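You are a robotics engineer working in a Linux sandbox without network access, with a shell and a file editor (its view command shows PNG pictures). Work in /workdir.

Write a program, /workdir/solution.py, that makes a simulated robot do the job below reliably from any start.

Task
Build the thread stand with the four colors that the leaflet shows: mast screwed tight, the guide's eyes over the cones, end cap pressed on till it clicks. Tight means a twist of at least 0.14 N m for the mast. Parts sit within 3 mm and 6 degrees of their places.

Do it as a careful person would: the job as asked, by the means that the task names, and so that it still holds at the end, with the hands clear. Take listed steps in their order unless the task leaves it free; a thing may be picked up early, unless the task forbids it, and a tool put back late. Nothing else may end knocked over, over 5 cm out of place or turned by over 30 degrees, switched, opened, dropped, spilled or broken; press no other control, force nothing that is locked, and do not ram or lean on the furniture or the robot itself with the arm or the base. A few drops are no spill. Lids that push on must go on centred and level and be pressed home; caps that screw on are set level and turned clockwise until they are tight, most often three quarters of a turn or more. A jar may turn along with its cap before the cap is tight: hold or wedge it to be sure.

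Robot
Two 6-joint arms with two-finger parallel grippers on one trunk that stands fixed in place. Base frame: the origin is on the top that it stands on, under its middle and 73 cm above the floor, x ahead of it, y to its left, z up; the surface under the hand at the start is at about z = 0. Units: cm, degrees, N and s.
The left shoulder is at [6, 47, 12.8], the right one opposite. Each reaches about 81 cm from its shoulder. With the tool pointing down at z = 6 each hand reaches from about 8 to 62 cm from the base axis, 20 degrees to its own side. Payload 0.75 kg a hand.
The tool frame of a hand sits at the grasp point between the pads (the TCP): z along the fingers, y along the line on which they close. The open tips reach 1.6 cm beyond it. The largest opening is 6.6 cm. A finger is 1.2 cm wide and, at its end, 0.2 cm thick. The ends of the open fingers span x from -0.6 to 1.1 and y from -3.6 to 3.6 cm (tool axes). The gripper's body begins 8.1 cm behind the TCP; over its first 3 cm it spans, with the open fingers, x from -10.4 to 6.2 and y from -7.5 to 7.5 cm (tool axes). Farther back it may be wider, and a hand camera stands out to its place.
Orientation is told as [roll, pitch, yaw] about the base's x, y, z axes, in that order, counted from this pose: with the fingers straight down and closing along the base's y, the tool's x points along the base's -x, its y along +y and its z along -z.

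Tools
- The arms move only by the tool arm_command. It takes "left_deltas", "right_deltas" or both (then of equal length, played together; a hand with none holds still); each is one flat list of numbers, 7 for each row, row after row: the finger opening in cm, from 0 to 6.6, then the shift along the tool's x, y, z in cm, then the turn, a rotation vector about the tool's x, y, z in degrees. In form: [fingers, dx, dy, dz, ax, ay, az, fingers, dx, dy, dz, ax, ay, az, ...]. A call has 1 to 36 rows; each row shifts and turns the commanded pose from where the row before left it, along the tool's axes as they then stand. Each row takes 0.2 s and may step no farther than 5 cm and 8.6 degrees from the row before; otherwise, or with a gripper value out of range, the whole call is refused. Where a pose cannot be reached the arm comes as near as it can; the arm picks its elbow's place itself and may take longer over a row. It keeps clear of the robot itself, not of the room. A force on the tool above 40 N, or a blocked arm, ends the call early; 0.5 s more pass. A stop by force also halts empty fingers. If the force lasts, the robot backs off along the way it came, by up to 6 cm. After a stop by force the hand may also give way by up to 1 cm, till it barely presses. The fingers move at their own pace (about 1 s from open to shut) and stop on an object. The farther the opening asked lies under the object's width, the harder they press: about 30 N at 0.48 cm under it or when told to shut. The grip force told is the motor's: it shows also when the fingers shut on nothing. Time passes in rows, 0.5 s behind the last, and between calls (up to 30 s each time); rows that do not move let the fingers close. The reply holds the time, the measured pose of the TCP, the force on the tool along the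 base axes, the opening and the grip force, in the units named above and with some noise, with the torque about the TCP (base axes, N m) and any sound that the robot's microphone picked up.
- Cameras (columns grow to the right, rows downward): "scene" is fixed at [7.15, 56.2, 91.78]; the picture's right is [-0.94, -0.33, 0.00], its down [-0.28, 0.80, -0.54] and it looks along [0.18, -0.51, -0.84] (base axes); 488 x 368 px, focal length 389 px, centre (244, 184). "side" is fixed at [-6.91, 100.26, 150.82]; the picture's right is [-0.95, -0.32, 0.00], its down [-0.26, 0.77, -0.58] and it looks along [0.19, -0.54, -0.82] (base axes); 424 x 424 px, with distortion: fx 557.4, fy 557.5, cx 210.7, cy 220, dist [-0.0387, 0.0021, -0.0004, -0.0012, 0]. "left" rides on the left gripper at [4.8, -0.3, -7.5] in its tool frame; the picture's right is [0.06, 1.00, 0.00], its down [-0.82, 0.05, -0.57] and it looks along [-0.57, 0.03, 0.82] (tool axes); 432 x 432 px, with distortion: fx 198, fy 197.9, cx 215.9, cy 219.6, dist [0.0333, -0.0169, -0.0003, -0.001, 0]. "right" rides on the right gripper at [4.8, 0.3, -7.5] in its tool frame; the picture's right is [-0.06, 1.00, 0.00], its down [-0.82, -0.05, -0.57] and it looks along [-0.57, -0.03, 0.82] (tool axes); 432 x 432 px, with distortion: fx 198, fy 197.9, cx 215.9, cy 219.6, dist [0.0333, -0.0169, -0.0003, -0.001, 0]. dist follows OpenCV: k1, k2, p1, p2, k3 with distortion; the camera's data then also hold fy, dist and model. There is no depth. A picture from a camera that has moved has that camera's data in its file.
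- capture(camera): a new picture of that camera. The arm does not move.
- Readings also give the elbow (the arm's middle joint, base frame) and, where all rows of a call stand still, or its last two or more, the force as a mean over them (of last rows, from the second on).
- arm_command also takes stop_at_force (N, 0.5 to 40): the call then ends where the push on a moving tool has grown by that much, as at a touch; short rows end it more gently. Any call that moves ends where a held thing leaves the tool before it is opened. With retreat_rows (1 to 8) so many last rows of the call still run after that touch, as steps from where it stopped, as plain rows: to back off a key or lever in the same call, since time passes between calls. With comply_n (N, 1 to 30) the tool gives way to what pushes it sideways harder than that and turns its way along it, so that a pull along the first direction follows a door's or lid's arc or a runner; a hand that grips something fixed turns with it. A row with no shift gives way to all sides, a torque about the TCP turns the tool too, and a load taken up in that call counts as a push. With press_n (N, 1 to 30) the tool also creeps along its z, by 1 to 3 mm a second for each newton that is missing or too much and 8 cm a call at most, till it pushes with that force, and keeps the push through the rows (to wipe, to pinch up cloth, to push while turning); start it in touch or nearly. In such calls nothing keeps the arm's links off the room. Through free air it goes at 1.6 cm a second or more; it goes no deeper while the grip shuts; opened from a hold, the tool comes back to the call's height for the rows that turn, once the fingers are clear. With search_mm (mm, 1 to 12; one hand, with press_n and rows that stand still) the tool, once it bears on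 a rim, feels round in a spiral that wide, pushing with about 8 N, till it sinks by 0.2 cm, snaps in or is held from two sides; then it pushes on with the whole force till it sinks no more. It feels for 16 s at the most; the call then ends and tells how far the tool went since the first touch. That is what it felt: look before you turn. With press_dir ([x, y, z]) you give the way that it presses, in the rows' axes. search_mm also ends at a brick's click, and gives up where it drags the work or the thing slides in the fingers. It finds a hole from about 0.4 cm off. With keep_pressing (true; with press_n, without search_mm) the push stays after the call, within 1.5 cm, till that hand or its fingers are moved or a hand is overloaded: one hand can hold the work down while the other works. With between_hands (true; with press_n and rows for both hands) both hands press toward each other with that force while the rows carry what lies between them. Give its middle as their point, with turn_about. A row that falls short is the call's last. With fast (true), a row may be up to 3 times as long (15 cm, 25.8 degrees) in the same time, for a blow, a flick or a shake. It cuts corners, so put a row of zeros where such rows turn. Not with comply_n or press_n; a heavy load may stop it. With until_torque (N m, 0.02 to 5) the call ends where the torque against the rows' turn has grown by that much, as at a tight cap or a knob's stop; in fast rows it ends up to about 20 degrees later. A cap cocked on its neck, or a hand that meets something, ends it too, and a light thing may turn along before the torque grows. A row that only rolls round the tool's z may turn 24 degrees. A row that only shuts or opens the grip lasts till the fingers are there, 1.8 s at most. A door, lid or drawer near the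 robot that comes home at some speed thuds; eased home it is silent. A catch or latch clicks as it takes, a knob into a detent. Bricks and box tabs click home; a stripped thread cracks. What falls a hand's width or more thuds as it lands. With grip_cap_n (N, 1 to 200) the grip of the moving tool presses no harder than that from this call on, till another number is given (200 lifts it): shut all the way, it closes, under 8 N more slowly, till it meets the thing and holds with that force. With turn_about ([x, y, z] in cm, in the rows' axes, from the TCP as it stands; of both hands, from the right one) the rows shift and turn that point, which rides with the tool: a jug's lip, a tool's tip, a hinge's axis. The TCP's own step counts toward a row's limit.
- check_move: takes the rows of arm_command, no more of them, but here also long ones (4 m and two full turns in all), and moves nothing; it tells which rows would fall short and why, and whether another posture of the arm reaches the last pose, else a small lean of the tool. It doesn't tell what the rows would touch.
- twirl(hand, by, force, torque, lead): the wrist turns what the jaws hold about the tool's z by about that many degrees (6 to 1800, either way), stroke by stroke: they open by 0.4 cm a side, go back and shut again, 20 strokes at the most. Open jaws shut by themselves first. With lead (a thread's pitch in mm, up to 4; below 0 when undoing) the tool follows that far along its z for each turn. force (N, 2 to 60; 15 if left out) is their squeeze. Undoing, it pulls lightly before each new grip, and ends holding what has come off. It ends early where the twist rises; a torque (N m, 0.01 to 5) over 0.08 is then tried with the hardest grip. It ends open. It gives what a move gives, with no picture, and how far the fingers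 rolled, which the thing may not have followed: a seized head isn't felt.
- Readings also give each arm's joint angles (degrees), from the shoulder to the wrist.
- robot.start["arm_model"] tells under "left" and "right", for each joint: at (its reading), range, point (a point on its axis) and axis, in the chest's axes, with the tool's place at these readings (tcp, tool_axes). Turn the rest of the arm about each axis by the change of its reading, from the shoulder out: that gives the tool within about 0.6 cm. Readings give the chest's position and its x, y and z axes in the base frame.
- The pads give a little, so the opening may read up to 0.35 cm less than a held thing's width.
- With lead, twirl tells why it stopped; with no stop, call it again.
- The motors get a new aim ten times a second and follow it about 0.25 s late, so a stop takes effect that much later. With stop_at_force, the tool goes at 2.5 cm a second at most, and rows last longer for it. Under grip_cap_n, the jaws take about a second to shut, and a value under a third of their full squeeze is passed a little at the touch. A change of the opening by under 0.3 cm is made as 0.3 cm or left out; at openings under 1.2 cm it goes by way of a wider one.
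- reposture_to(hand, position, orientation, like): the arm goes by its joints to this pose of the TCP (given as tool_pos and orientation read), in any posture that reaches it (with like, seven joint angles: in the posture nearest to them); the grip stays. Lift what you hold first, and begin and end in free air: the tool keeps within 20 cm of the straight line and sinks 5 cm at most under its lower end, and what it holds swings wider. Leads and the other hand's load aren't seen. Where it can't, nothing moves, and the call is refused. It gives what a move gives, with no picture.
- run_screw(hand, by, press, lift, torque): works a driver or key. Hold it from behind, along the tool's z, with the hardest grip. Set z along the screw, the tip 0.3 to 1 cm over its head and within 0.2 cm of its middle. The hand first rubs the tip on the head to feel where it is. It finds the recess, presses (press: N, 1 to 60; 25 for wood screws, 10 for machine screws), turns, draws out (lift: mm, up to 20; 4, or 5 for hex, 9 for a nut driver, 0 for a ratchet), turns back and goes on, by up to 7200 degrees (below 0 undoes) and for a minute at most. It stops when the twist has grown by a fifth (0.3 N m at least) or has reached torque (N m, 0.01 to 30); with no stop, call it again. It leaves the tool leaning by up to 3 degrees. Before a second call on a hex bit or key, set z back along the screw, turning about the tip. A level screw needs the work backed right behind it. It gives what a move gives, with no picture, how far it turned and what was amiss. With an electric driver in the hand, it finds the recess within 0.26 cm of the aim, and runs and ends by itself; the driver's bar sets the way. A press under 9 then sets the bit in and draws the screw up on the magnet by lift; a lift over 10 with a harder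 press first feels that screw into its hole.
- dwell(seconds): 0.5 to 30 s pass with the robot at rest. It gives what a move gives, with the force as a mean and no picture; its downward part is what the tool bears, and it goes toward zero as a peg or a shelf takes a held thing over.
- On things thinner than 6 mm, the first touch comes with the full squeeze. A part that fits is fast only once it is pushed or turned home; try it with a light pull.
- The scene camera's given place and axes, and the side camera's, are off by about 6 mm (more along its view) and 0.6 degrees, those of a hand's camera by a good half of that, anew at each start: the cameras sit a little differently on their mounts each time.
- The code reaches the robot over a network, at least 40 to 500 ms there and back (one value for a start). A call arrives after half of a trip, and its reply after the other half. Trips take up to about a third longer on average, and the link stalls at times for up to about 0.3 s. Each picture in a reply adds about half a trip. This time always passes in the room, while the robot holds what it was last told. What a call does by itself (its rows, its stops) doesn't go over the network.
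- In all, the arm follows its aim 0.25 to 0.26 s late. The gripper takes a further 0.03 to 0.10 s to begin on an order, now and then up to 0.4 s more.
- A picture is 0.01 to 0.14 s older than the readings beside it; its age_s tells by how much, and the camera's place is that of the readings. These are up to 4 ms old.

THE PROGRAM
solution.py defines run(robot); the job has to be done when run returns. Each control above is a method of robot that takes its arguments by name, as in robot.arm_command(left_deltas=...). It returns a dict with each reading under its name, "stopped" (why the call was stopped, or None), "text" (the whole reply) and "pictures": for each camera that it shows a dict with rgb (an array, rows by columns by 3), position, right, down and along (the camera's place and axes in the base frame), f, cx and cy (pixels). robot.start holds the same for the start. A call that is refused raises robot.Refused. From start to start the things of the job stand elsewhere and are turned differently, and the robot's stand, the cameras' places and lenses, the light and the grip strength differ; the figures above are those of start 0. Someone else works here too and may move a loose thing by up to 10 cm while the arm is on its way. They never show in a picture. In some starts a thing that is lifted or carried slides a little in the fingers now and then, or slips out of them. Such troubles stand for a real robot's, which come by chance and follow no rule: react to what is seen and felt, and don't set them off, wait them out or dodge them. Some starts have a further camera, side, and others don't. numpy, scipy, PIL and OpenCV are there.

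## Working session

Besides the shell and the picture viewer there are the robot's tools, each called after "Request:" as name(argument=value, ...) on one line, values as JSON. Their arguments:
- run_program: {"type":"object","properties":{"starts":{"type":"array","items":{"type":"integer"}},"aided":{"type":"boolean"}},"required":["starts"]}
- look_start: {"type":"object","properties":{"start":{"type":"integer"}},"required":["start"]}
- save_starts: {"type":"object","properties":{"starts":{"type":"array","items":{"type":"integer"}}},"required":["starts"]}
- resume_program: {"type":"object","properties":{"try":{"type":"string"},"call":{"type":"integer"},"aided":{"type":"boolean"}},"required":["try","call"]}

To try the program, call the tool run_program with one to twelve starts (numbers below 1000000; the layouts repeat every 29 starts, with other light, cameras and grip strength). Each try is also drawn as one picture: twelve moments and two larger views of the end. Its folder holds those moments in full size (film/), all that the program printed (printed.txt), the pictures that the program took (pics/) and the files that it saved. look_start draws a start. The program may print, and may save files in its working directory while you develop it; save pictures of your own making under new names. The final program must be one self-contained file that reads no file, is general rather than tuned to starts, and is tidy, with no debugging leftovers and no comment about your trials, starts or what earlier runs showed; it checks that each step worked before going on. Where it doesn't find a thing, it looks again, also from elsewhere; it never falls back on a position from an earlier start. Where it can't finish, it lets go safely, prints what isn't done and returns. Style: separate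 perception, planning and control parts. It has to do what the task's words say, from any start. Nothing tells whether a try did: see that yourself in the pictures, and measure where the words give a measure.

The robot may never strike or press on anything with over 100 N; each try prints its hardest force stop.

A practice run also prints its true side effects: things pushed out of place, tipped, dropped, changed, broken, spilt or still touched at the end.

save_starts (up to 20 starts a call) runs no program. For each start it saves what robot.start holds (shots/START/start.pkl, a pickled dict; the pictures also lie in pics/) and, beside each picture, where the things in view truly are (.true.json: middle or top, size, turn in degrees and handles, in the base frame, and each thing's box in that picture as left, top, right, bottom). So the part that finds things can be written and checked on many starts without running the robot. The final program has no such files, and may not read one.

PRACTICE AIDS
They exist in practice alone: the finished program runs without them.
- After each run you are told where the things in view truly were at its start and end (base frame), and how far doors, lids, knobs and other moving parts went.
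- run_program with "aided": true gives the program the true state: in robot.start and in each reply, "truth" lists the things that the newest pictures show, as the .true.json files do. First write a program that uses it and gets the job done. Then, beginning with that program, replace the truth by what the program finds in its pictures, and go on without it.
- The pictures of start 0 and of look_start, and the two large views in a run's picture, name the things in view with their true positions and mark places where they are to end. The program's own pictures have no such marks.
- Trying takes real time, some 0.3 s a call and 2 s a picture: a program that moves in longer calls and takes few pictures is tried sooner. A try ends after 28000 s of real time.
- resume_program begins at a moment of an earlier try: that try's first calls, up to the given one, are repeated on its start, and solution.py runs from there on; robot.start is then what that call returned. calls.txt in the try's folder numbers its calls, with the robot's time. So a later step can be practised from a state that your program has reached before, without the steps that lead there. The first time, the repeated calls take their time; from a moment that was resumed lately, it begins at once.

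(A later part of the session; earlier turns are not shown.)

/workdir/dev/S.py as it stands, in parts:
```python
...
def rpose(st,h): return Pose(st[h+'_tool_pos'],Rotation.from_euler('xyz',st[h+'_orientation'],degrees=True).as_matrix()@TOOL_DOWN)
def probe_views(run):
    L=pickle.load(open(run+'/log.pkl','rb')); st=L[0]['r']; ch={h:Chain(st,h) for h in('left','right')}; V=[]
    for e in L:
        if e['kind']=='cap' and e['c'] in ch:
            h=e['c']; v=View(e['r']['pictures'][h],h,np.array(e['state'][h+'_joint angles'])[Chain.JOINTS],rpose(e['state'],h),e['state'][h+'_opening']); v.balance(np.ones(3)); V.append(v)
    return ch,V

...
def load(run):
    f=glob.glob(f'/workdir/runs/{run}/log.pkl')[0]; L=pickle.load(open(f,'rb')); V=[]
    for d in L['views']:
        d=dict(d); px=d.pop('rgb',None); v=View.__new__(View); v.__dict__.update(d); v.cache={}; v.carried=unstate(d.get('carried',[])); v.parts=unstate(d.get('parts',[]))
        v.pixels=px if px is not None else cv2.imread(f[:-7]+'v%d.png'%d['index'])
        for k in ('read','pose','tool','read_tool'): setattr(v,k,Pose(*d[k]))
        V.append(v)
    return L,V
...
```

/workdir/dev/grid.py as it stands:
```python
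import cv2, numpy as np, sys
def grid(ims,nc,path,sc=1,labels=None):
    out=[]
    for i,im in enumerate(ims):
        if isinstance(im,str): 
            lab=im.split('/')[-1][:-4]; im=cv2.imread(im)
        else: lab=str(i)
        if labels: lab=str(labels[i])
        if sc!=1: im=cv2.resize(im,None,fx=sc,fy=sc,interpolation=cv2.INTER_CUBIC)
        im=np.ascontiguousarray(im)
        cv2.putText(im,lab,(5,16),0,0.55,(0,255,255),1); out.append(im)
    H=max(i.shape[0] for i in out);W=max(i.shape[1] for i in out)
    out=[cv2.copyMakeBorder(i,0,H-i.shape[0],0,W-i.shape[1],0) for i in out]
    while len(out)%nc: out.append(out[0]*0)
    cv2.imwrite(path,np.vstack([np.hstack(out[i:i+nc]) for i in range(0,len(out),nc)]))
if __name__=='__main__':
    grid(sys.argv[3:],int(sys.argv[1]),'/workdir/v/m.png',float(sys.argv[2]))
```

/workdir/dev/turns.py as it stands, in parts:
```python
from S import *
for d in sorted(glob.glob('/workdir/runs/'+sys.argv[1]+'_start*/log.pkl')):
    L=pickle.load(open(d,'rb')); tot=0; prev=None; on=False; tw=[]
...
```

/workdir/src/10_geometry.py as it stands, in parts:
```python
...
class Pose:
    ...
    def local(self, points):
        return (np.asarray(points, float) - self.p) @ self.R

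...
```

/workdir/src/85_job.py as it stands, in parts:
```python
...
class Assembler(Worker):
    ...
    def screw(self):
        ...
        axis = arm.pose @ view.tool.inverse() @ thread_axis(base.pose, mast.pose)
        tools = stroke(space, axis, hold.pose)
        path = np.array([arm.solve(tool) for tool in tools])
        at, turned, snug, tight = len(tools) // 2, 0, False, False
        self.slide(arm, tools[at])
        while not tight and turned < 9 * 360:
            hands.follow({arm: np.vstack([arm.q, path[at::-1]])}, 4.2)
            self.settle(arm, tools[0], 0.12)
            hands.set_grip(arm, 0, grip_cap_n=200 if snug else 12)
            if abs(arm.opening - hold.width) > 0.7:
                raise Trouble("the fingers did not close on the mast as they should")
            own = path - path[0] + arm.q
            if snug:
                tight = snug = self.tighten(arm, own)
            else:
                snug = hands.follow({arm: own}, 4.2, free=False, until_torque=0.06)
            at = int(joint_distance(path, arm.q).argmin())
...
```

```bash
cd /workdir/dev && cat > t109.py <<'EOF'
from S import *
for d in sorted(sum((glob.glob('/workdir/runs/'+a+'_start*/log.pkl') for a in sys.argv[1:]),[])):
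    L=pickle.load(open(d,'rb')); out=[]; prev=None
    a0,end=L['marks']['screw'][0],L['marks'].get('step9',(1e9,))[0]
    for n,k,r in L['calls']:
        if 'clock' not in r: continue
        hs=[h for h in('left','right') if h+'_deltas' in k]
        if a0<n<=end and len(hs)==1 and 'grip_cap_n' in k and r[hs[0]+'_opening']<3 and prev[hs[0]+'_opening']>3:
            h=hs[0]; a,b=rpose(prev,h),rpose(r,h); out.append('%.2f'%a.local(b.p)[1])
        prev=r
    print(d.split('/')[-2][1:].replace('_start','/'),' '.join(out))
EOF
python3 t109.py 043 048; cd ..; sed -n '/^STEP 8/,/^SCREW/p' runs/048_start148/note.txt | grep "PICK\|INSERT\|FEEL\|AIMED\| load\|refit base" | sed 's/ h \[.*//' | cut -c1-110 | head -70;  sed -n '/^STEP 8/,/^TROUBLE/p' runs/048_start145/note.txt | grep "refit\|THREAD\|LOWER\|SEATED" | cut -c1-140
```

```text
43/127 -0.03 -0.10 0.00 -0.14 -0.13 -0.04 -0.08
43/131 0.07 -0.04 0.10 -0.01 0.06 0.06
43/133 -0.02 -0.03 0.01 -0.08 0.10 0.12
43/134 -0.03 -0.10 -0.01 0.02 -0.07 -0.01 -0.11 -0.09 -0.08 0.15 0.02 0.01 0.03
43/135 0.01 0.07 0.01 -0.15 -0.02 0.06
43/137 -0.01 -0.08 -0.07 -0.02 0.04 -0.10 -0.03 0.07 -0.01 0.10 0.07 -0.05 -0.07 0.08 0.04 -0.03 0.00
43/139 -0.00 -0.05 -0.01 0.01 -0.02 -0.03
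43/140 0.05 0.02 0.02 0.00 -0.00 0.05 0.18 0.08 -0.06 0.01 0.04 -0.02 0.09
43/141 -0.01 0.00 -0.05 0.00 -0.12 -0.00 0.03 -0.09 -0.01 -0.01 -0.12 -0.07
43/142 0.04 0.01 0.02 0.07 -0.11 -0.02
43/143 -0.17 -0.17 -0.18 -0.25 -0.28 -0.15 -0.21 -0.21 -0.12 -0.18 -0.15 -0.15 -0.24
43/144 -0.14 -0.25 -0.12 -0.09 -0.22 -0.22 -0.07 -0.20 -0.02 -0.10
48/145 -0.04 -0.35 -0.47 -0.47 -0.60 -0.57 -0.02 -0.23
48/146 -0.10 -0.12 -0.07 -0.06 -0.00 -0.04
48/147 0.12 0.11 -0.01 -0.00 0.03 0.14
48/148 -0.03 -0.05 0.10 -0.02 0.02 0.05
48/149 -0.07 -0.05 -0.11 -0.07 -0.07 -0.10 0.04 -0.09
48/150 -0.05 -0.06 -0.05 -0.05 -0.07 -0.03
48/151 -0.02 0.06 0.09 0.07 0.11 0.03 0.10 0.05
48/152 -0.08 -0.12 -0.14 0.01 0.02 -0.16
48/153 -0.22 -0.10 -0.26 -0.07 -0.06 -0.06
48/154 -0.02 -0.01 -0.01 0.07 -0.02 0.03 -0.13
48/155 0.11 -0.01 0.01 0.02 0.08 -0.01
48/156 0.03 -0.09 0.02 -0.07 -0.10 0.02
PICK mast left lean 22 p[27.89 36.54  2.56] t0.1/43 y88.8 q [ 22. -37. 126.   4.  69. -10.]
 load v73 slid [-0.09 -0.01 -0.02] turned [-0.15  0.38  0.06] 0.97/75 WIDE  g2.47
INSERT left q [66. 32. 45. -1. 82.  2.]
 load v75 slid [ 0.03 -0.03  0.02] turned [-0.03  0.02  0.01] 0.88/69 WIDE  g2.47
 refit base v75 1 p[26.48 -3.63  0.88] t0.1/145 y-114.2 moved [ 0.01 -0.    0.02] 0.99/137 
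FEEL False off [ 0.06 -0.29]
 load v77 slid [-0.02 -0.03 -0.01] turned [ 0.21 -0.42 -0.08] 0.77/58 WIDE  g2.47
 refit base v77 1 p[26.43 -3.62  0.89] t0.1/144 y-114.1 moved [-0.05  0.01  0.  ] 0.99/84 
FEEL False off [-0.13  0.18]
 load v79 slid [-0.02  0.02  0.  ] turned [-0.08  0.49  0.03] 0.86/65 WIDE  g2.47
 refit base v79 1 p[26.44 -3.63  0.88] t0.1/145 y-114.2 moved [ 0.01 -0.01 -0.  ] 0.99/89 
FEEL False off [-0.05  0.11]
 load v81 slid [ 0.01 -0.02  0.02] turned [-0.06  0.29  0.03] 0.96/74 WIDE  g2.47
 refit base v81 1 p[26.42 -3.65  0.88] t0.1/147 y-114.1 moved [-0.02 -0.02 -0.  ] 0.98/54 
AIMED [ 0.   -0.04  0.  ]
FEEL False off [ 0.03 -0.09]
 load v83 slid [ 0.02  0.03 -0.06] turned [-0.04 -0.31  0.02] 0.87/66 WIDE  g2.47
 refit base v83 1 p[26.45 -3.63  0.88] t0.1/146 y-114.2 moved [0.02 0.02 0.  ] 0.98/85 
FEEL False off [-0.18 -0.05]
 load v85 slid [-0.05 -0.02  0.03] turned [ 0.01  0.37 -0.  ] 0.91/70 WIDE  g2.47
 refit base v85 1 p[26.46 -3.63  0.89] t0.1/145 y-114.2 moved [ 0.02 -0.    0.  ] 0.99/83 
AIMED [0.04 0.   0.  ]
FEEL False off [-0.06 -0.02]
 load v87 slid [-0.01  0.   -0.02] turned [ 0.06 -0.   -0.03] 0.91/71 WIDE  g2.47
 refit base v87 1 p[26.44 -3.62  0.89] t0.1/143 y-114.2 moved [-0.02  0.01  0.01] 0.99/81 
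AIMED [0.08 0.04 0.  ]
FEEL False off [-0.04  0.07]
 load v89 slid [0.02 0.01 0.02] turned [ 0.    0.13 -0.  ] 0.92/71 WIDE  g2.47
 refit base v89 1 p[26.45 -3.63  0.89] t0.1/145 y-114.1 moved [ 0.01 -0.   -0.  ] 0.99/67 
AIMED [0.08 0.   0.  ]
FEEL False off [0.03 0.04]
 load v91 slid [-0.01  0.   -0.02] turned [ 0.16 -0.14 -0.06] 0.82/63 WIDE  g2.47
 refit base v91 1 p[26.45 -3.62  0.89] t0.1/145 y-114.2 moved [ 0.    0.01 -0.  ] 0.99/79 
AIMED [ 0.   -0.04  0.  ]
FEEL False off [ 0.05 -0.21]
 load v93 slid [-0.02  0.02  0.01] turned [-0.02 -0.45  0.01] 0.81/62 WIDE  g2.47
 refit base v93 1 p[26.46 -3.63  0.89] t0.1/145 y-114.3 moved [ 0.01 -0.01  0.  ] 0.99/82 
AIMED [ 0.   -0.04  0.  ]
FEEL False off [-0.18 -0.01]
 load v95 slid [ 0.08 -0.02  0.14] turned [-0.05  0.13  0.02] 0.92/72 WIDE  g2.47
 refit base v95 1 p[26.44 -3.63  0.89] t0.1/147 y-114.1 moved [-0.02  0.   -0.  ] 0.98/56 
AIMED [ 0.08 -0.04  0.  ]
FEEL False off [-0.03 -0.07]
 load v97 slid [-0.07 -0.   -0.14] turned [-0.33 -0.    0.13] 0.77/60 WIDE  g2.47
 refit base v97 1 p[26.44 -3.65  0.89] t0.1/147 y-114.3 moved [ 0.01 -0.02 -0.  ] 0.99/87 
AIMED [0.08 0.   0.  ]
FEEL False off [-0.14 -0.07]
 load v99 slid [-0.01  0.01 -0.  ] turned [ 0.15  0.   -0.06] 0.91/69 WIDE  g2.47
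 refit base v99 1 p[26.44 -3.65  0.89] t0.1/146 y-114.3 moved [-0.  0.  0.] 0.99/86 
AIMED [0.16 0.04 0.  ]
FEEL False off [-0.03  0.06]
 load v101 slid [0.02 0.01 0.02] turned [-0.06  0.24  0.02] 0.82/64 WIDE  g2.47
 refit base v101 1 p[26.45 -3.63  0.89] t0.1/147 y-114.3 moved [ 0.01  0.02 -0.  ] 0.99/84 
AIMED [ 0.16 -0.04  0.  ]
FEEL False off [0.15 0.14]
 load v103 slid [-0.03 -0.02 -0.02] turned [-0.05  1.12  0.02] 0.90/72 WIDE  g2.47
 refit base v103 1 p[26.47 -3.62  0.89] t0.1/146 y-114.3 moved [0.02 0.01 0.  ] 0.99/82 
AIMED [ 0.16 -0.04  0.  ]
FEEL True off [-0.21  0.2 ]
 refit base v106 1 p[26.44 -3.63  0.89] t0.1/147 y-114.3 moved [-0.03 -0.02 -0.  ] 0.98/45 
 refit mast v92 1 p[26.61 41.81  2.51] t0.3/-6 y-90.4 moved [-0.04  0.08  0.06] 0.91/143 
 refit base v95 1 p[20.4   3.92  0.56] t6.0/-172 y109.8 moved [-0.    0.05 -0.  ] 0.99/84 
 refit base v97 1 p[20.37  3.93  0.57] t6.0/-172 y109.8 moved [-0.03  0.01  0.01] 0.99/99 
 refit base v99 1 p[20.37  3.91  0.57] t6.0/-172 y109.7 moved [ 0.   -0.02 -0.01] 0.99/81 
LOWER True [-0.03  0.41  0.01] F [  2.1 -10.5   5.3]
THREAD [  16.02    0.64 -148.68] [-0.04  0.11 -0.06] [-0.36  0.13  0.01]
 refit mast v102 1 p[16.61  2.54  3.49] t5.8/-173 y-158.5 moved [ 0.1  -0.06 -0.01] 0.82/126 
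 refit base v102 1 p[20.34  3.87  0.57] t6.0/-171 y110.0 moved [-0.03 -0.04  0.  ] 0.98/86 
SEATED mast p[-0.04 -0.12 -0.03] t0.3/-75 y91.4
 refit base v103 1 p[20.29  3.94  0.56] t6.0/-172 y109.9 moved [-0.04  0.07 -0.01] 0.98/120 
 refit mast v103 1 p[16.45  2.53  3.58] t5.7/-173 y-158.8 moved [-0.11 -0.08  0.1 ] 0.81/129 
```

```bash
cd /workdir && cat src/60_space.py; grep -n "def joint_distance" -A4 src/*.py;  grep -n "def joint_steps" -A8 src/*.py
```

```text
# ======================================================================================
# Planning: postures and free paths
# ======================================================================================
EASY_POSTURE = np.array([[-150, 150], [-95, 64], [20, 170], [-130, 130], [14, 118], [-165, 165]])
POSTURE_MARGIN = np.array([6, 6, 12, 6, 6, 6])
BACK_OFF = 6.0


def segment_distance(points, a, b):
    along = np.clip((points - a) @ (b - a) / ((b - a) @ (b - a)), 0, 1)
    return np.linalg.norm(points - a - along[:, None] * (b - a), axis=1).min(initial=99.0)


def strain(q):
    """How awkward a posture is: a stretched elbow, a twisted or straight wrist and joints near their limits."""
    spare = np.minimum(q - EASY_POSTURE[:, 0], EASY_POSTURE[:, 1] - q) / POSTURE_MARGIN
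    return ((max(0, 45 - q[2]) / 10) ** 2 + (q[3] / 45) ** 2 + (max(0, 30 - q[4]) / 8) ** 2 + (q[5] / 110) ** 2
            + 16 * max(0, 1 - spare.min()) ** 2)


def joint_distance(a, b):
    """About how far, in cm, the hand goes between two postures."""
    return np.abs((b - a) * [0.9, 0.9, 0.7, 0.35, 0.4, 0.25]).max(-1)


def joint_path(corners):
    steps = [np.linspace(a, b, int(joint_distance(a, b) / 1.2) + 2)[1:] for a, b in zip(corners, corners[1:])]
    return np.vstack([corners[0]] + steps)


def joint_steps(path, parts):
    """A path with each of its steps cut into parts."""
    return np.vstack([np.linspace(a, b, parts, endpoint=False) for a, b in zip(path, path[1:])])


class Space:
    """The room as one arm meets it, with what that arm carries."""

    def __init__(self, room, arm, opening, load=None, ignore=None, extra=()):
        self.arm, self.board, self.load, self.leaflets = arm, room.board, load, room.all(LEAFLET)
        clouds = [part.pose(part.shape.cloud) for part in room.others(ignore) if part.shape is not LEAFLET]
        points = np.vstack([TRUNK.cloud[::3], *extra, *clouds])
        self.obstacles, self.tall = np.vstack([points, ARM_FOOT + arm.chain.shoulder]), points[points[:, 2] > 9]
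        self.fingers = finger_shape(round(opening, 1))

    def posture(self, pose):
        """Joint angles for a tool pose, or None where it isn't in easy reach."""
        q = self.arm.solve(pose)
        if q is None or (q < EASY_POSTURE[:, 0]).any() or (q > EASY_POSTURE[:, 1]).any():
            return None
        return q

    def gap(self, q, low=False):
        """The least distance of arm and load from anything. If `low`, the fingers may skim what is under them."""
        tool, joints = self.arm.place(q)
        body, fingers = tool(HAND_BODY.corners), tool(self.fingers.corners)
        hand = np.vstack([body, fingers])
        local = tool.local(self.obstacles)
        skim = (fingers[:, 2] - ground_height(self.board, fingers)).min()
        beside = local[self.obstacles[:, 2] > fingers[:, 2].min() - 0.1] if low else local
        gaps = [HAND_BODY.distance(local), self.fingers.distance(beside) + 0.6 * low,
                (body[:, 2] - ground_height(self.board, body)).min(), 6.0 if low and skim > 0 else skim,
                flat_distance(tool.p, joints[1]) - 12, ([68, 88] - np.abs(hand[:, :2])).min(),
                segment_distance(self.tall, joints[3], joints[4]) - 4.5,
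                segment_distance(self.tall, joints[2], joints[3]) - 3.5,
                segment_distance(self.tall, joints[1], joints[2]) - 3.5]
        if self.load:
            pose = tool @ self.load.pose
            corners = pose(self.load.shape.corners[::4])
            hand = np.vstack([hand, corners])
            gaps += [self.load.shape.distance(pose.local(self.obstacles)),
                     (corners[:, 2] - ground_height(self.board, corners)).min()]
        return min(gaps + [LEAFLET.distance(leaflet.pose.local(hand)) - 0.5 for leaflet in self.leaflets])

    def backed(self, pose, distance=BACK_OFF):
        """A tool pose drawn back along the fingers, leaning outward as far as it takes to reach it; or None."""
        back = pose @ Pose((0, 0, -distance))
        outward = cross(unit((pose.p - self.arm.chain.shoulder) * [1, 1, 0]), UP)
        options = (back.turned(outward * lean) for lean in range(0, 21, 4))
        return next((option for option in options if self.posture(option) is not None), None)

    def best(self, options, rise, limit=np.inf):
        """Of (cost, tool pose) options to work at and `rise` (a vector) above, the least awkward: (cost, pose)."""
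        rated = []
        for cost, pose in options:
            top = self.posture(pose.shifted(rise))
            q = None if top is None else self.posture(pose)
            if q is not None:
                rated.append((cost + max(strain(q), strain(top)), pose, q, top))
        best = (limit, None)
        for cost, pose, q, top in sorted(rated, key=lambda option: option[0]):
            if cost >= best[0]:
                break
            gap = self.gap(q, low=True)
            back = self.backed(pose) if gap > 0.8 else None
            if back:
                gap = min([gap] + [self.gap(way, low=True) for way in (top, (q + top) / 2, self.posture(back))])
                if gap > 0.8 and cost + max(0, 3 - gap) ** 2 < best[0]:
                    best = (cost + max(0, 3 - gap) ** 2, pose)
        return best if best[1] else (np.inf, None)

    def drawn_in(self, pose, distances):
        """A tool pose drawn toward the shoulder by the first of these distances that brings it in reach; or None."""
        inward = unit((self.arm.chain.shoulder - pose.p) * [1, 1, 0])
        options = (pose.shifted(inward * distance) for distance in distances)
        return next((option for option in options if self.posture(option) is not None), None)

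    def _waypoints(self, start, goal):
        """Postures over both ends and scattered about the way between them."""
        poses = [self.drawn_in(self.arm.place(end)[0].raised(height), range(0, 18, 3))
                 for end in (start, goal) for height in (4, 8, 13, 19, 26)]
        chance = np.random.default_rng(0)
        for share in np.linspace(0, 1, 90):
            pose = self.arm.place(start + share * (goal - start))[0]
            if self.load is not None and self.load.shape in (MAST, GUIDE):
                pose = Pose(pose.p, swing((pose @ self.load.pose).axis, UP) @ pose.R)
            poses.append(pose.shifted(chance.uniform((-18, -18, -2), (18, 18, 14))))
        return [q for q in map(self.posture, filter(None, poses)) if q is not None]

    def route(self, start, goal, clearance):
        """A short path between two postures that keeps a clearance, less only near its ends; or None."""
        ends = [min(clearance, self.gap(q)) - 0.15 for q in (start, goal)]

        def clear(q):
            ramps = (end + 0.1 * clearance * max(0, joint_distance(at, q) - 5) for end, at in zip(ends, (start, goal)))
            return self.gap(q) >= min(clearance, *ramps)

        def free(a, b):
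            return all(clear(q) for q in np.random.default_rng(0).permutation(joint_path([a, b])))

        if free(start, goal):
            return joint_path([start, goal])
        nodes = np.array([start, goal] + [q for q in self._waypoints(start, goal) if clear(q)])
        lengths, checked = joint_distance(nodes[:, None], nodes[None]) + 6.0, set()
        while True:
            before, order = dijkstra(lengths, indices=1, return_predecessors=True)[1], [0]
            if before[0] < 0:
                return None
            while order[-1] != 1:
                order.append(before[order[-1]])
            for a, b in zip(order, order[1:]):
                if (a, b) not in checked and not free(nodes[a], nodes[b]):
                    lengths[a, b] = lengths[b, a] = 0
                    break
                checked.add((a, b))
            else:
                return joint_path(nodes[order])
src/60_space.py:21:def joint_distance(a, b):
src/60_space.py-22-    """About how far, in cm, the hand goes between two postures."""
src/60_space.py-23-    return np.abs((b - a) * [0.9, 0.9, 0.7, 0.35, 0.4, 0.25]).max(-1)
src/60_space.py-24-
src/60_space.py-25-
src/60_space.py:31:def joint_steps(path, parts):
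src/60_space.py-32-    """A path with each of its steps cut into parts."""
src/60_space.py-33-    return np.vstack([np.linspace(a, b, parts, endpoint=False) for a, b in zip(path, path[1:])])
src/60_space.py-34-
src/60_space.py-35-
src/60_space.py-36-class Space:
src/60_space.py-37-    """The room as one arm meets it, with what that arm carries."""
src/60_space.py-38-
src/60_space.py-39-    def __init__(self, room, arm, opening, load=None, ignore=None, extra=()):
```

```bash
cd /workdir && cp -r src src_old_048 && wc -l src/*.py && cat src/85_job.py
```

```text
    14 src/00_head.py
   165 src/10_geometry.py
   161 src/20_models.py
   370 src/30_camera.py
   180 src/40_fit.py
   187 src/50_find.py
   192 src/55_room.py
   147 src/60_space.py
   307 src/65_plan.py
   168 src/70_control.py
   197 src/80_worker.py
   279 src/85_job.py
    18 src/90_run.py
  2385 total
# ======================================================================================
# Control: the assembly
# ======================================================================================
TIGHT = 0.27  # N m as read at the wrist, with its friction; the mast needs 0.14
FIRMEST_PUSH = 33.0  # N
FEELING_STEP = 0.22
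ALIGNED = 1.6  # degrees between the guide's bar and the row of cones


def has_slid(before, after):
    """Whether two poses of a held part differ by more than their measuring does."""
    change = before.inverse() @ after
    return abs(change.p[2]) > 0.4 or change.tilt > 5


class Assembler(Worker):
    """Fits the parts to the base."""

    def aim(self, arm, step):
        """Looks at the load and at what it goes onto: its pose on the seat, as this arm reckons places.
        A mast that is screwed on moves with the base."""
        room, hover, view = self.room, arm.pose, self.look(arm)
        base, support, with_base = room.one(BASE), room.one(step.support), False
        for turn, shift in enumerate(peeks(self.space(arm), view, support)):
            if turn or shift.any():
                self.slide(arm, hover, hover.shifted(shift))
                view = self.look(arm)
            if support is not base:
                with_base |= room.refit(base, [view]) and support.screwed
            if room.refit(support, [view]):
                break
        else:
            if not with_base:
                raise Trouble(f"the {step.support.name} is not where it was")
        seat = Pose(support.pose(step.on_support), base.pose.R)
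        seat, held = arm.pose @ view.tool.inverse() @ seat, arm.pose @ arm.load.pose
        return Pose(seat.p, swing(held.axis, seat.axis) @ held.R) if step.shape.spins else seat

    def feel(self, arm, foot, top, up, play):
        """Lowers the tool in small steps, keeping its point `foot` centred, past the pose `top` at which that
        meets a pin. Returns whether it went on, and how far off centre it was when it last went freely."""
        q = arm.solve(top)
        if q is None:
            raise Trouble("the pin is out of reach")
        down = arm.steer(q, foot) @ -up
        self.hands.follow({arm: np.array([arm.q, q - HOVER * down, q - 1.0 * down])}, 1.0)
        lag, pauses, offset, miss = 0.0, 5, np.zeros(3), arm.pose(foot) - top(foot)
        while lag < (0.25 if miss @ up < 0.12 else 0.7) and miss @ up > -0.5 and arm.force @ up < 20:
            height, side = miss @ up, miss - up * (miss @ up)
            if lag < 0.1 or height > 0.12:
                offset = side
            pause = pauses > 0 and np.linalg.norm(side) > 0.65 * play and 0.02 < height < 0.4
            pauses, step = pauses - pause, 0.0 if pause else FEELING_STEP
            self.hands.nudge(arm, -side - up * step, foot)
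            miss = arm.pose(foot) - top(foot)
            sunk = height - miss @ up
            lag = 0.0 if sunk > 0.6 * FEELING_STEP else max(0.0, lag + 0.73 * step - sunk)
        return miss @ up <= -0.5, offset

    def still_held(self, arm, pose):
        """Looks whether the load is at this pose in the fingers."""
        self.look(arm)
        return not (arm.load.doubted or has_slid(pose, arm.load.pose))

    def lower(self, arm, seat):
        """Takes a load that has gone onto its pin down to its seat; tells whether it got there.
        The mast is pushed on a little: beside its stud, it would sink farther."""
        before, is_mast = arm.load.pose, arm.load.shape is MAST
        if not self.still_held(arm, before):
            return False
        side = seat.local(arm.pose(before.p))[:2]
        self.slide(arm, seat @ Pose((*side, -0.3)) @ before.inverse(), speed=0.9, free=False)
        for _ in range(2 * is_mast):
            self.slide(arm, arm.pose.shifted(-0.4 * seat.axis), speed=0.9, free=False)
        height = seat.local(arm.pose(before.p))[2]
        return (abs(height) < 0.45 if is_mast else height < 0.8) and self.still_held(arm, before)

    def start_thread(self, arm):
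        """Turns the mast that has just been set on its stud, so that the thread holds it upright."""
        mast = arm.pose @ arm.load.pose
        tools = strokes(Space(self.room, arm, arm.opening), mast.shifted(-0.15 * mast.axis), arm.load.pose.inverse())[0]
        if len(tools) > 1:
            self.hands.follow({arm: np.array([arm.solve(tool) for tool in tools[:17]])}, 3.0, free=False, until_torque=0.1)

    def insert(self, arm, step, tool):
        """Puts the load on its seat, feeling round for the pin if it misses, unless it slides in the fingers."""
        handling, up, planned = step.handling, self.room.one(BASE).pose.axis, arm.load.pose
        hover = tool.shifted(up * (handling.entry + HOVER))
        self.travel(arm, self.space(arm).drawn_in(hover.shifted(up * HOVER), (0, 0.6, 1.2, 1.8)) or hover)
        search, self.hands.heard = Search(handling.play), ""
        for _ in range(20):
            seat, aimed = self.aim(arm, step), search.likeliest()
            if arm.load.doubted or has_slid(planned, arm.load.pose):
                return
            top = (seat @ arm.load.pose.inverse()).shifted(aimed + up * handling.entry)
            on, offset = self.feel(arm, arm.load.pose.p, top, up, handling.play)
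            if on and self.lower(arm, seat):
                break
            search.missed(aimed + offset)
            self.slide(arm, arm.pose.shifted(up * (HOVER + (top.p - arm.pose.p) @ up)), speed=1.0)
        else:
            raise Trouble(f"the {step.shape.name} does not go onto its pin")
        if step.shape is MAST:
            self.start_thread(arm)
        base = self.room.one(BASE)
        view = self.release(arm, Pose(self.room.one(step.support).pose(step.on_support), seat.R))
        self.room.refit(base, [view])

    def seated(self, step):
        """Whether the step's part is on its seat; from then on it moves with the base."""
        base = self.room.one(BASE).pose
        for part in self.room.all(step.shape):
            if step.accepts(base, part.pose):
                part.seat = base.inverse() @ part.pose
                return True
        return False

    def fit(self, step):
        """Brings a part to its seat, from wherever it lies or is held."""
        for _ in range(8):
            if self.seated(step):
                return
            if not any(arm.load for arm in self.arms):
                if step.shape is CAP:
                    self.inspect(self.room.one(CAP))
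                planner = Planner(self.room, self.arms, step)
                part, *how = planner.grasp()
                self.pick(part, *how, planner.lift(part.pose))
            for arm in [arm for arm in self.arms if arm.load]:
                self.park(self.hands.other(arm))
                planner, hold = Planner(self.room, self.arms, step), held(arm.load, arm.width)
                tool, final = (planner.aside(arm, hold), False) if arm.load.doubted else planner.destination(arm, hold)
                if final:
                    self.insert(arm, step, tool)
                else:
                    self.put_down(arm, tool)
        raise Trouble(f"the {step.shape.name} does not sit right")

    def tighten(self, arm, path):
        """Turns on in small steps with the hardest grip; tells whether the mast got tight."""
        twists = []
        for q in joint_steps(path, 2)[1:]:
            self.hands.send({arm: arm.rows([q]) + arm.still(2)})
            twists.append(-arm.torque @ arm.pose.axis)
            if twists[-1] >= TIGHT or sum(twist > 0.7 * TIGHT for twist in twists) >= 4:
                return True
            if len(twists) >= 8 and max(twists[-3:]) < 0.1:
                break
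        return False

    def screw(self):
        """Turns the mast home stroke by stroke with a light grip, then tight with a hard one."""
        room, hands = self.room, self.hands
        mast, base = room.one(MAST), room.one(BASE)
        arm, hold = screwing_plan(room, self.arms, mast)
        self.park(hands.other(arm))
        arm.grip, space = hold.wide, Space(room, arm, hold.wide, ignore=mast)
        tools = stroke(space, mast.pose, hold.pose)
        self.travel(arm, space.backed(tools[len(tools) // 2]))
        view = self.look(arm)
        if not (room.refit(base, [view]) and room.refit(mast, [view])):
            raise Trouble("the mast is not where it was")
        axis = arm.pose @ view.tool.inverse() @ thread_axis(base.pose, mast.pose)
        tools = stroke(space, axis, hold.pose)
        path = np.array([arm.solve(tool) for tool in tools])
        at, turned, snug, tight = len(tools) // 2, 0, False, False
        self.slide(arm, tools[at])
        while not tight and turned < 9 * 360:
            hands.follow({arm: np.vstack([arm.q, path[at::-1]])}, 4.2)
            self.settle(arm, tools[0], 0.12)
            hands.set_grip(arm, 0, grip_cap_n=200 if snug else 12)
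            if abs(arm.opening - hold.width) > 0.7:
                raise Trouble("the fingers did not close on the mast as they should")
            own = path - path[0] + arm.q
            if snug:
                tight = snug = self.tighten(arm, own)
            else:
                snug = hands.follow({arm: own}, 4.2, free=False, until_torque=0.06)
            at = int(joint_distance(path, arm.q).argmin())
            turned += 10 * at
            hands.relax(arm)
            hands.set_grip(arm, hold.wide, grip_cap_n=200)
            arm.resume()
        self.back_off(arm)
        room.place(mast, base.pose @ Pose(BOSS + UP * MAST_SEATED))
        mast.screwed = tight
        view = self.look(arm)
        if not (room.refit(base, [view]) and tight):
            raise Trouble("the mast does not get tight")
        room.refit(mast, [view])

    def clicked(self):
        return "snap" in self.hands.heard or "click" in self.hands.heard

    def press_cap(self):
        """Presses on the cap's dome with the shut finger tips, harder and harder, till it clicks."""
        room, hands = self.room, self.hands
        cap, up = room.one(CAP), room.one(BASE).pose.axis
        arm, hold = touching_plan(room, self.arms, cap, DOME_HOLDS)
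        self.park(hands.other(arm))
        arm.grip, tool, before = hold.wide, cap.pose @ hold.pose, cap.middle
        self.travel(arm, self.space(arm).backed(tool))
        view = self.look(arm)
        if not room.refit(cap, [view]):
            raise Trouble("the end cap is not where it was")
        tool = arm.pose @ view.tool.inverse() @ tool.shifted(cap.middle - before + 0.2 * up)
        hands.set_grip(arm, 0)
        self.feel(arm, hold.pose.local(UP * CAP_HEIGHT), tool, up, 0.3)
        q = arm.q
        for force in range(6, 49, 3):
            if not self.clicked() and arm.force @ up < FIRMEST_PUSH:
                hands.send({arm: arm.rows([q + arm.bend(q, -force * up)]) + arm.still(2)})
        hands.relax(arm)
        self.back_off(arm)
        if not self.clicked():
            raise Trouble("the end cap does not click")

    def align_guide(self):
        """Checks that the guide's eyes are over the cones. If not, the fingers shut where its bar should be."""
        room, hands = self.room, self.hands
        guide, base = room.one(GUIDE), room.one(BASE)
        arm, hold = touching_plan(room, self.arms, guide, BAR_HOLDS)
        self.park(hands.other(arm))
        arm.grip = hold.wide
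        self.travel(arm, self.space(arm).backed(guide.pose @ hold.pose))
        for tolerance in (ALIGNED, ALIGNED, ALIGNED, 2 * ALIGNED):
            view = self.look(arm)
            room.refit(base, [view])
            if not room.refit(guide, [view]):
                raise Trouble("the thread guide is not where it was")
            if abs(guide.seat.yaw) < tolerance:
                return
            tool = arm.pose @ view.tool.inverse() @ guide.pose @ flat_pose(0, 0, 0, -guide.seat.yaw) @ hold.pose
            self.slide(arm, tool)
            self.settle(arm, tool, 0.1)
            hands.set_grip(arm, 0, grip_cap_n=8)
            hands.set_grip(arm, hold.wide, grip_cap_n=200)
            self.back_off(arm)
        raise Trouble("the guide's eyes are not over the cones")

    def do(self, step):
        self.fit(step)
        if step.shape is MAST:
            self.screw()
        elif step.shape is CAP:
            if not self.clicked():
                self.press_cap()
            self.align_guide()

    def read_leaflet(self):
        """Surveys the table until all parts are found and the leaflet's colours are plain."""
        views = self.first_survey()
        for turn in range(1, 5):
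            leaflets = self.room.all(LEAFLET)
            colours = read_colours(views, leaflets[0].pose, self.room.parts) if leaflets else None
            if colours and (turn > 2 or all(len(self.room.all(shape)) >= count for shape, count in INVENTORY.items())):
                return colours
            views = views + self.survey(turn)
        raise Trouble("the leaflet can't be read")

    def persist(self, step, troubles):
        """Does a step; after trouble it looks over the table and takes the step up from what it sees."""
        for attempt in range(6):
            try:
                if attempt:
                    self.recover()
                    self.survey(attempt - 1, step)
                return self.do(step)
            except troubles as trouble:
                print(f"{step.shape.name}: {trouble}")
        raise Trouble(f"gave up on the {step.shape.name}")

    def clear_hands(self, step):
        """Sets down what is still held for a step, and parks both arms."""
        self.recover()
        for arm in [arm for arm in self.arms if arm.load]:
            self.put_down(arm, Planner(self.room, self.arms, step).aside(arm, held(arm.load, arm.width)))
        for arm in sorted(self.arms, key=lambda arm: abs(arm.pose.p[1])):
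            self.park(arm)
```

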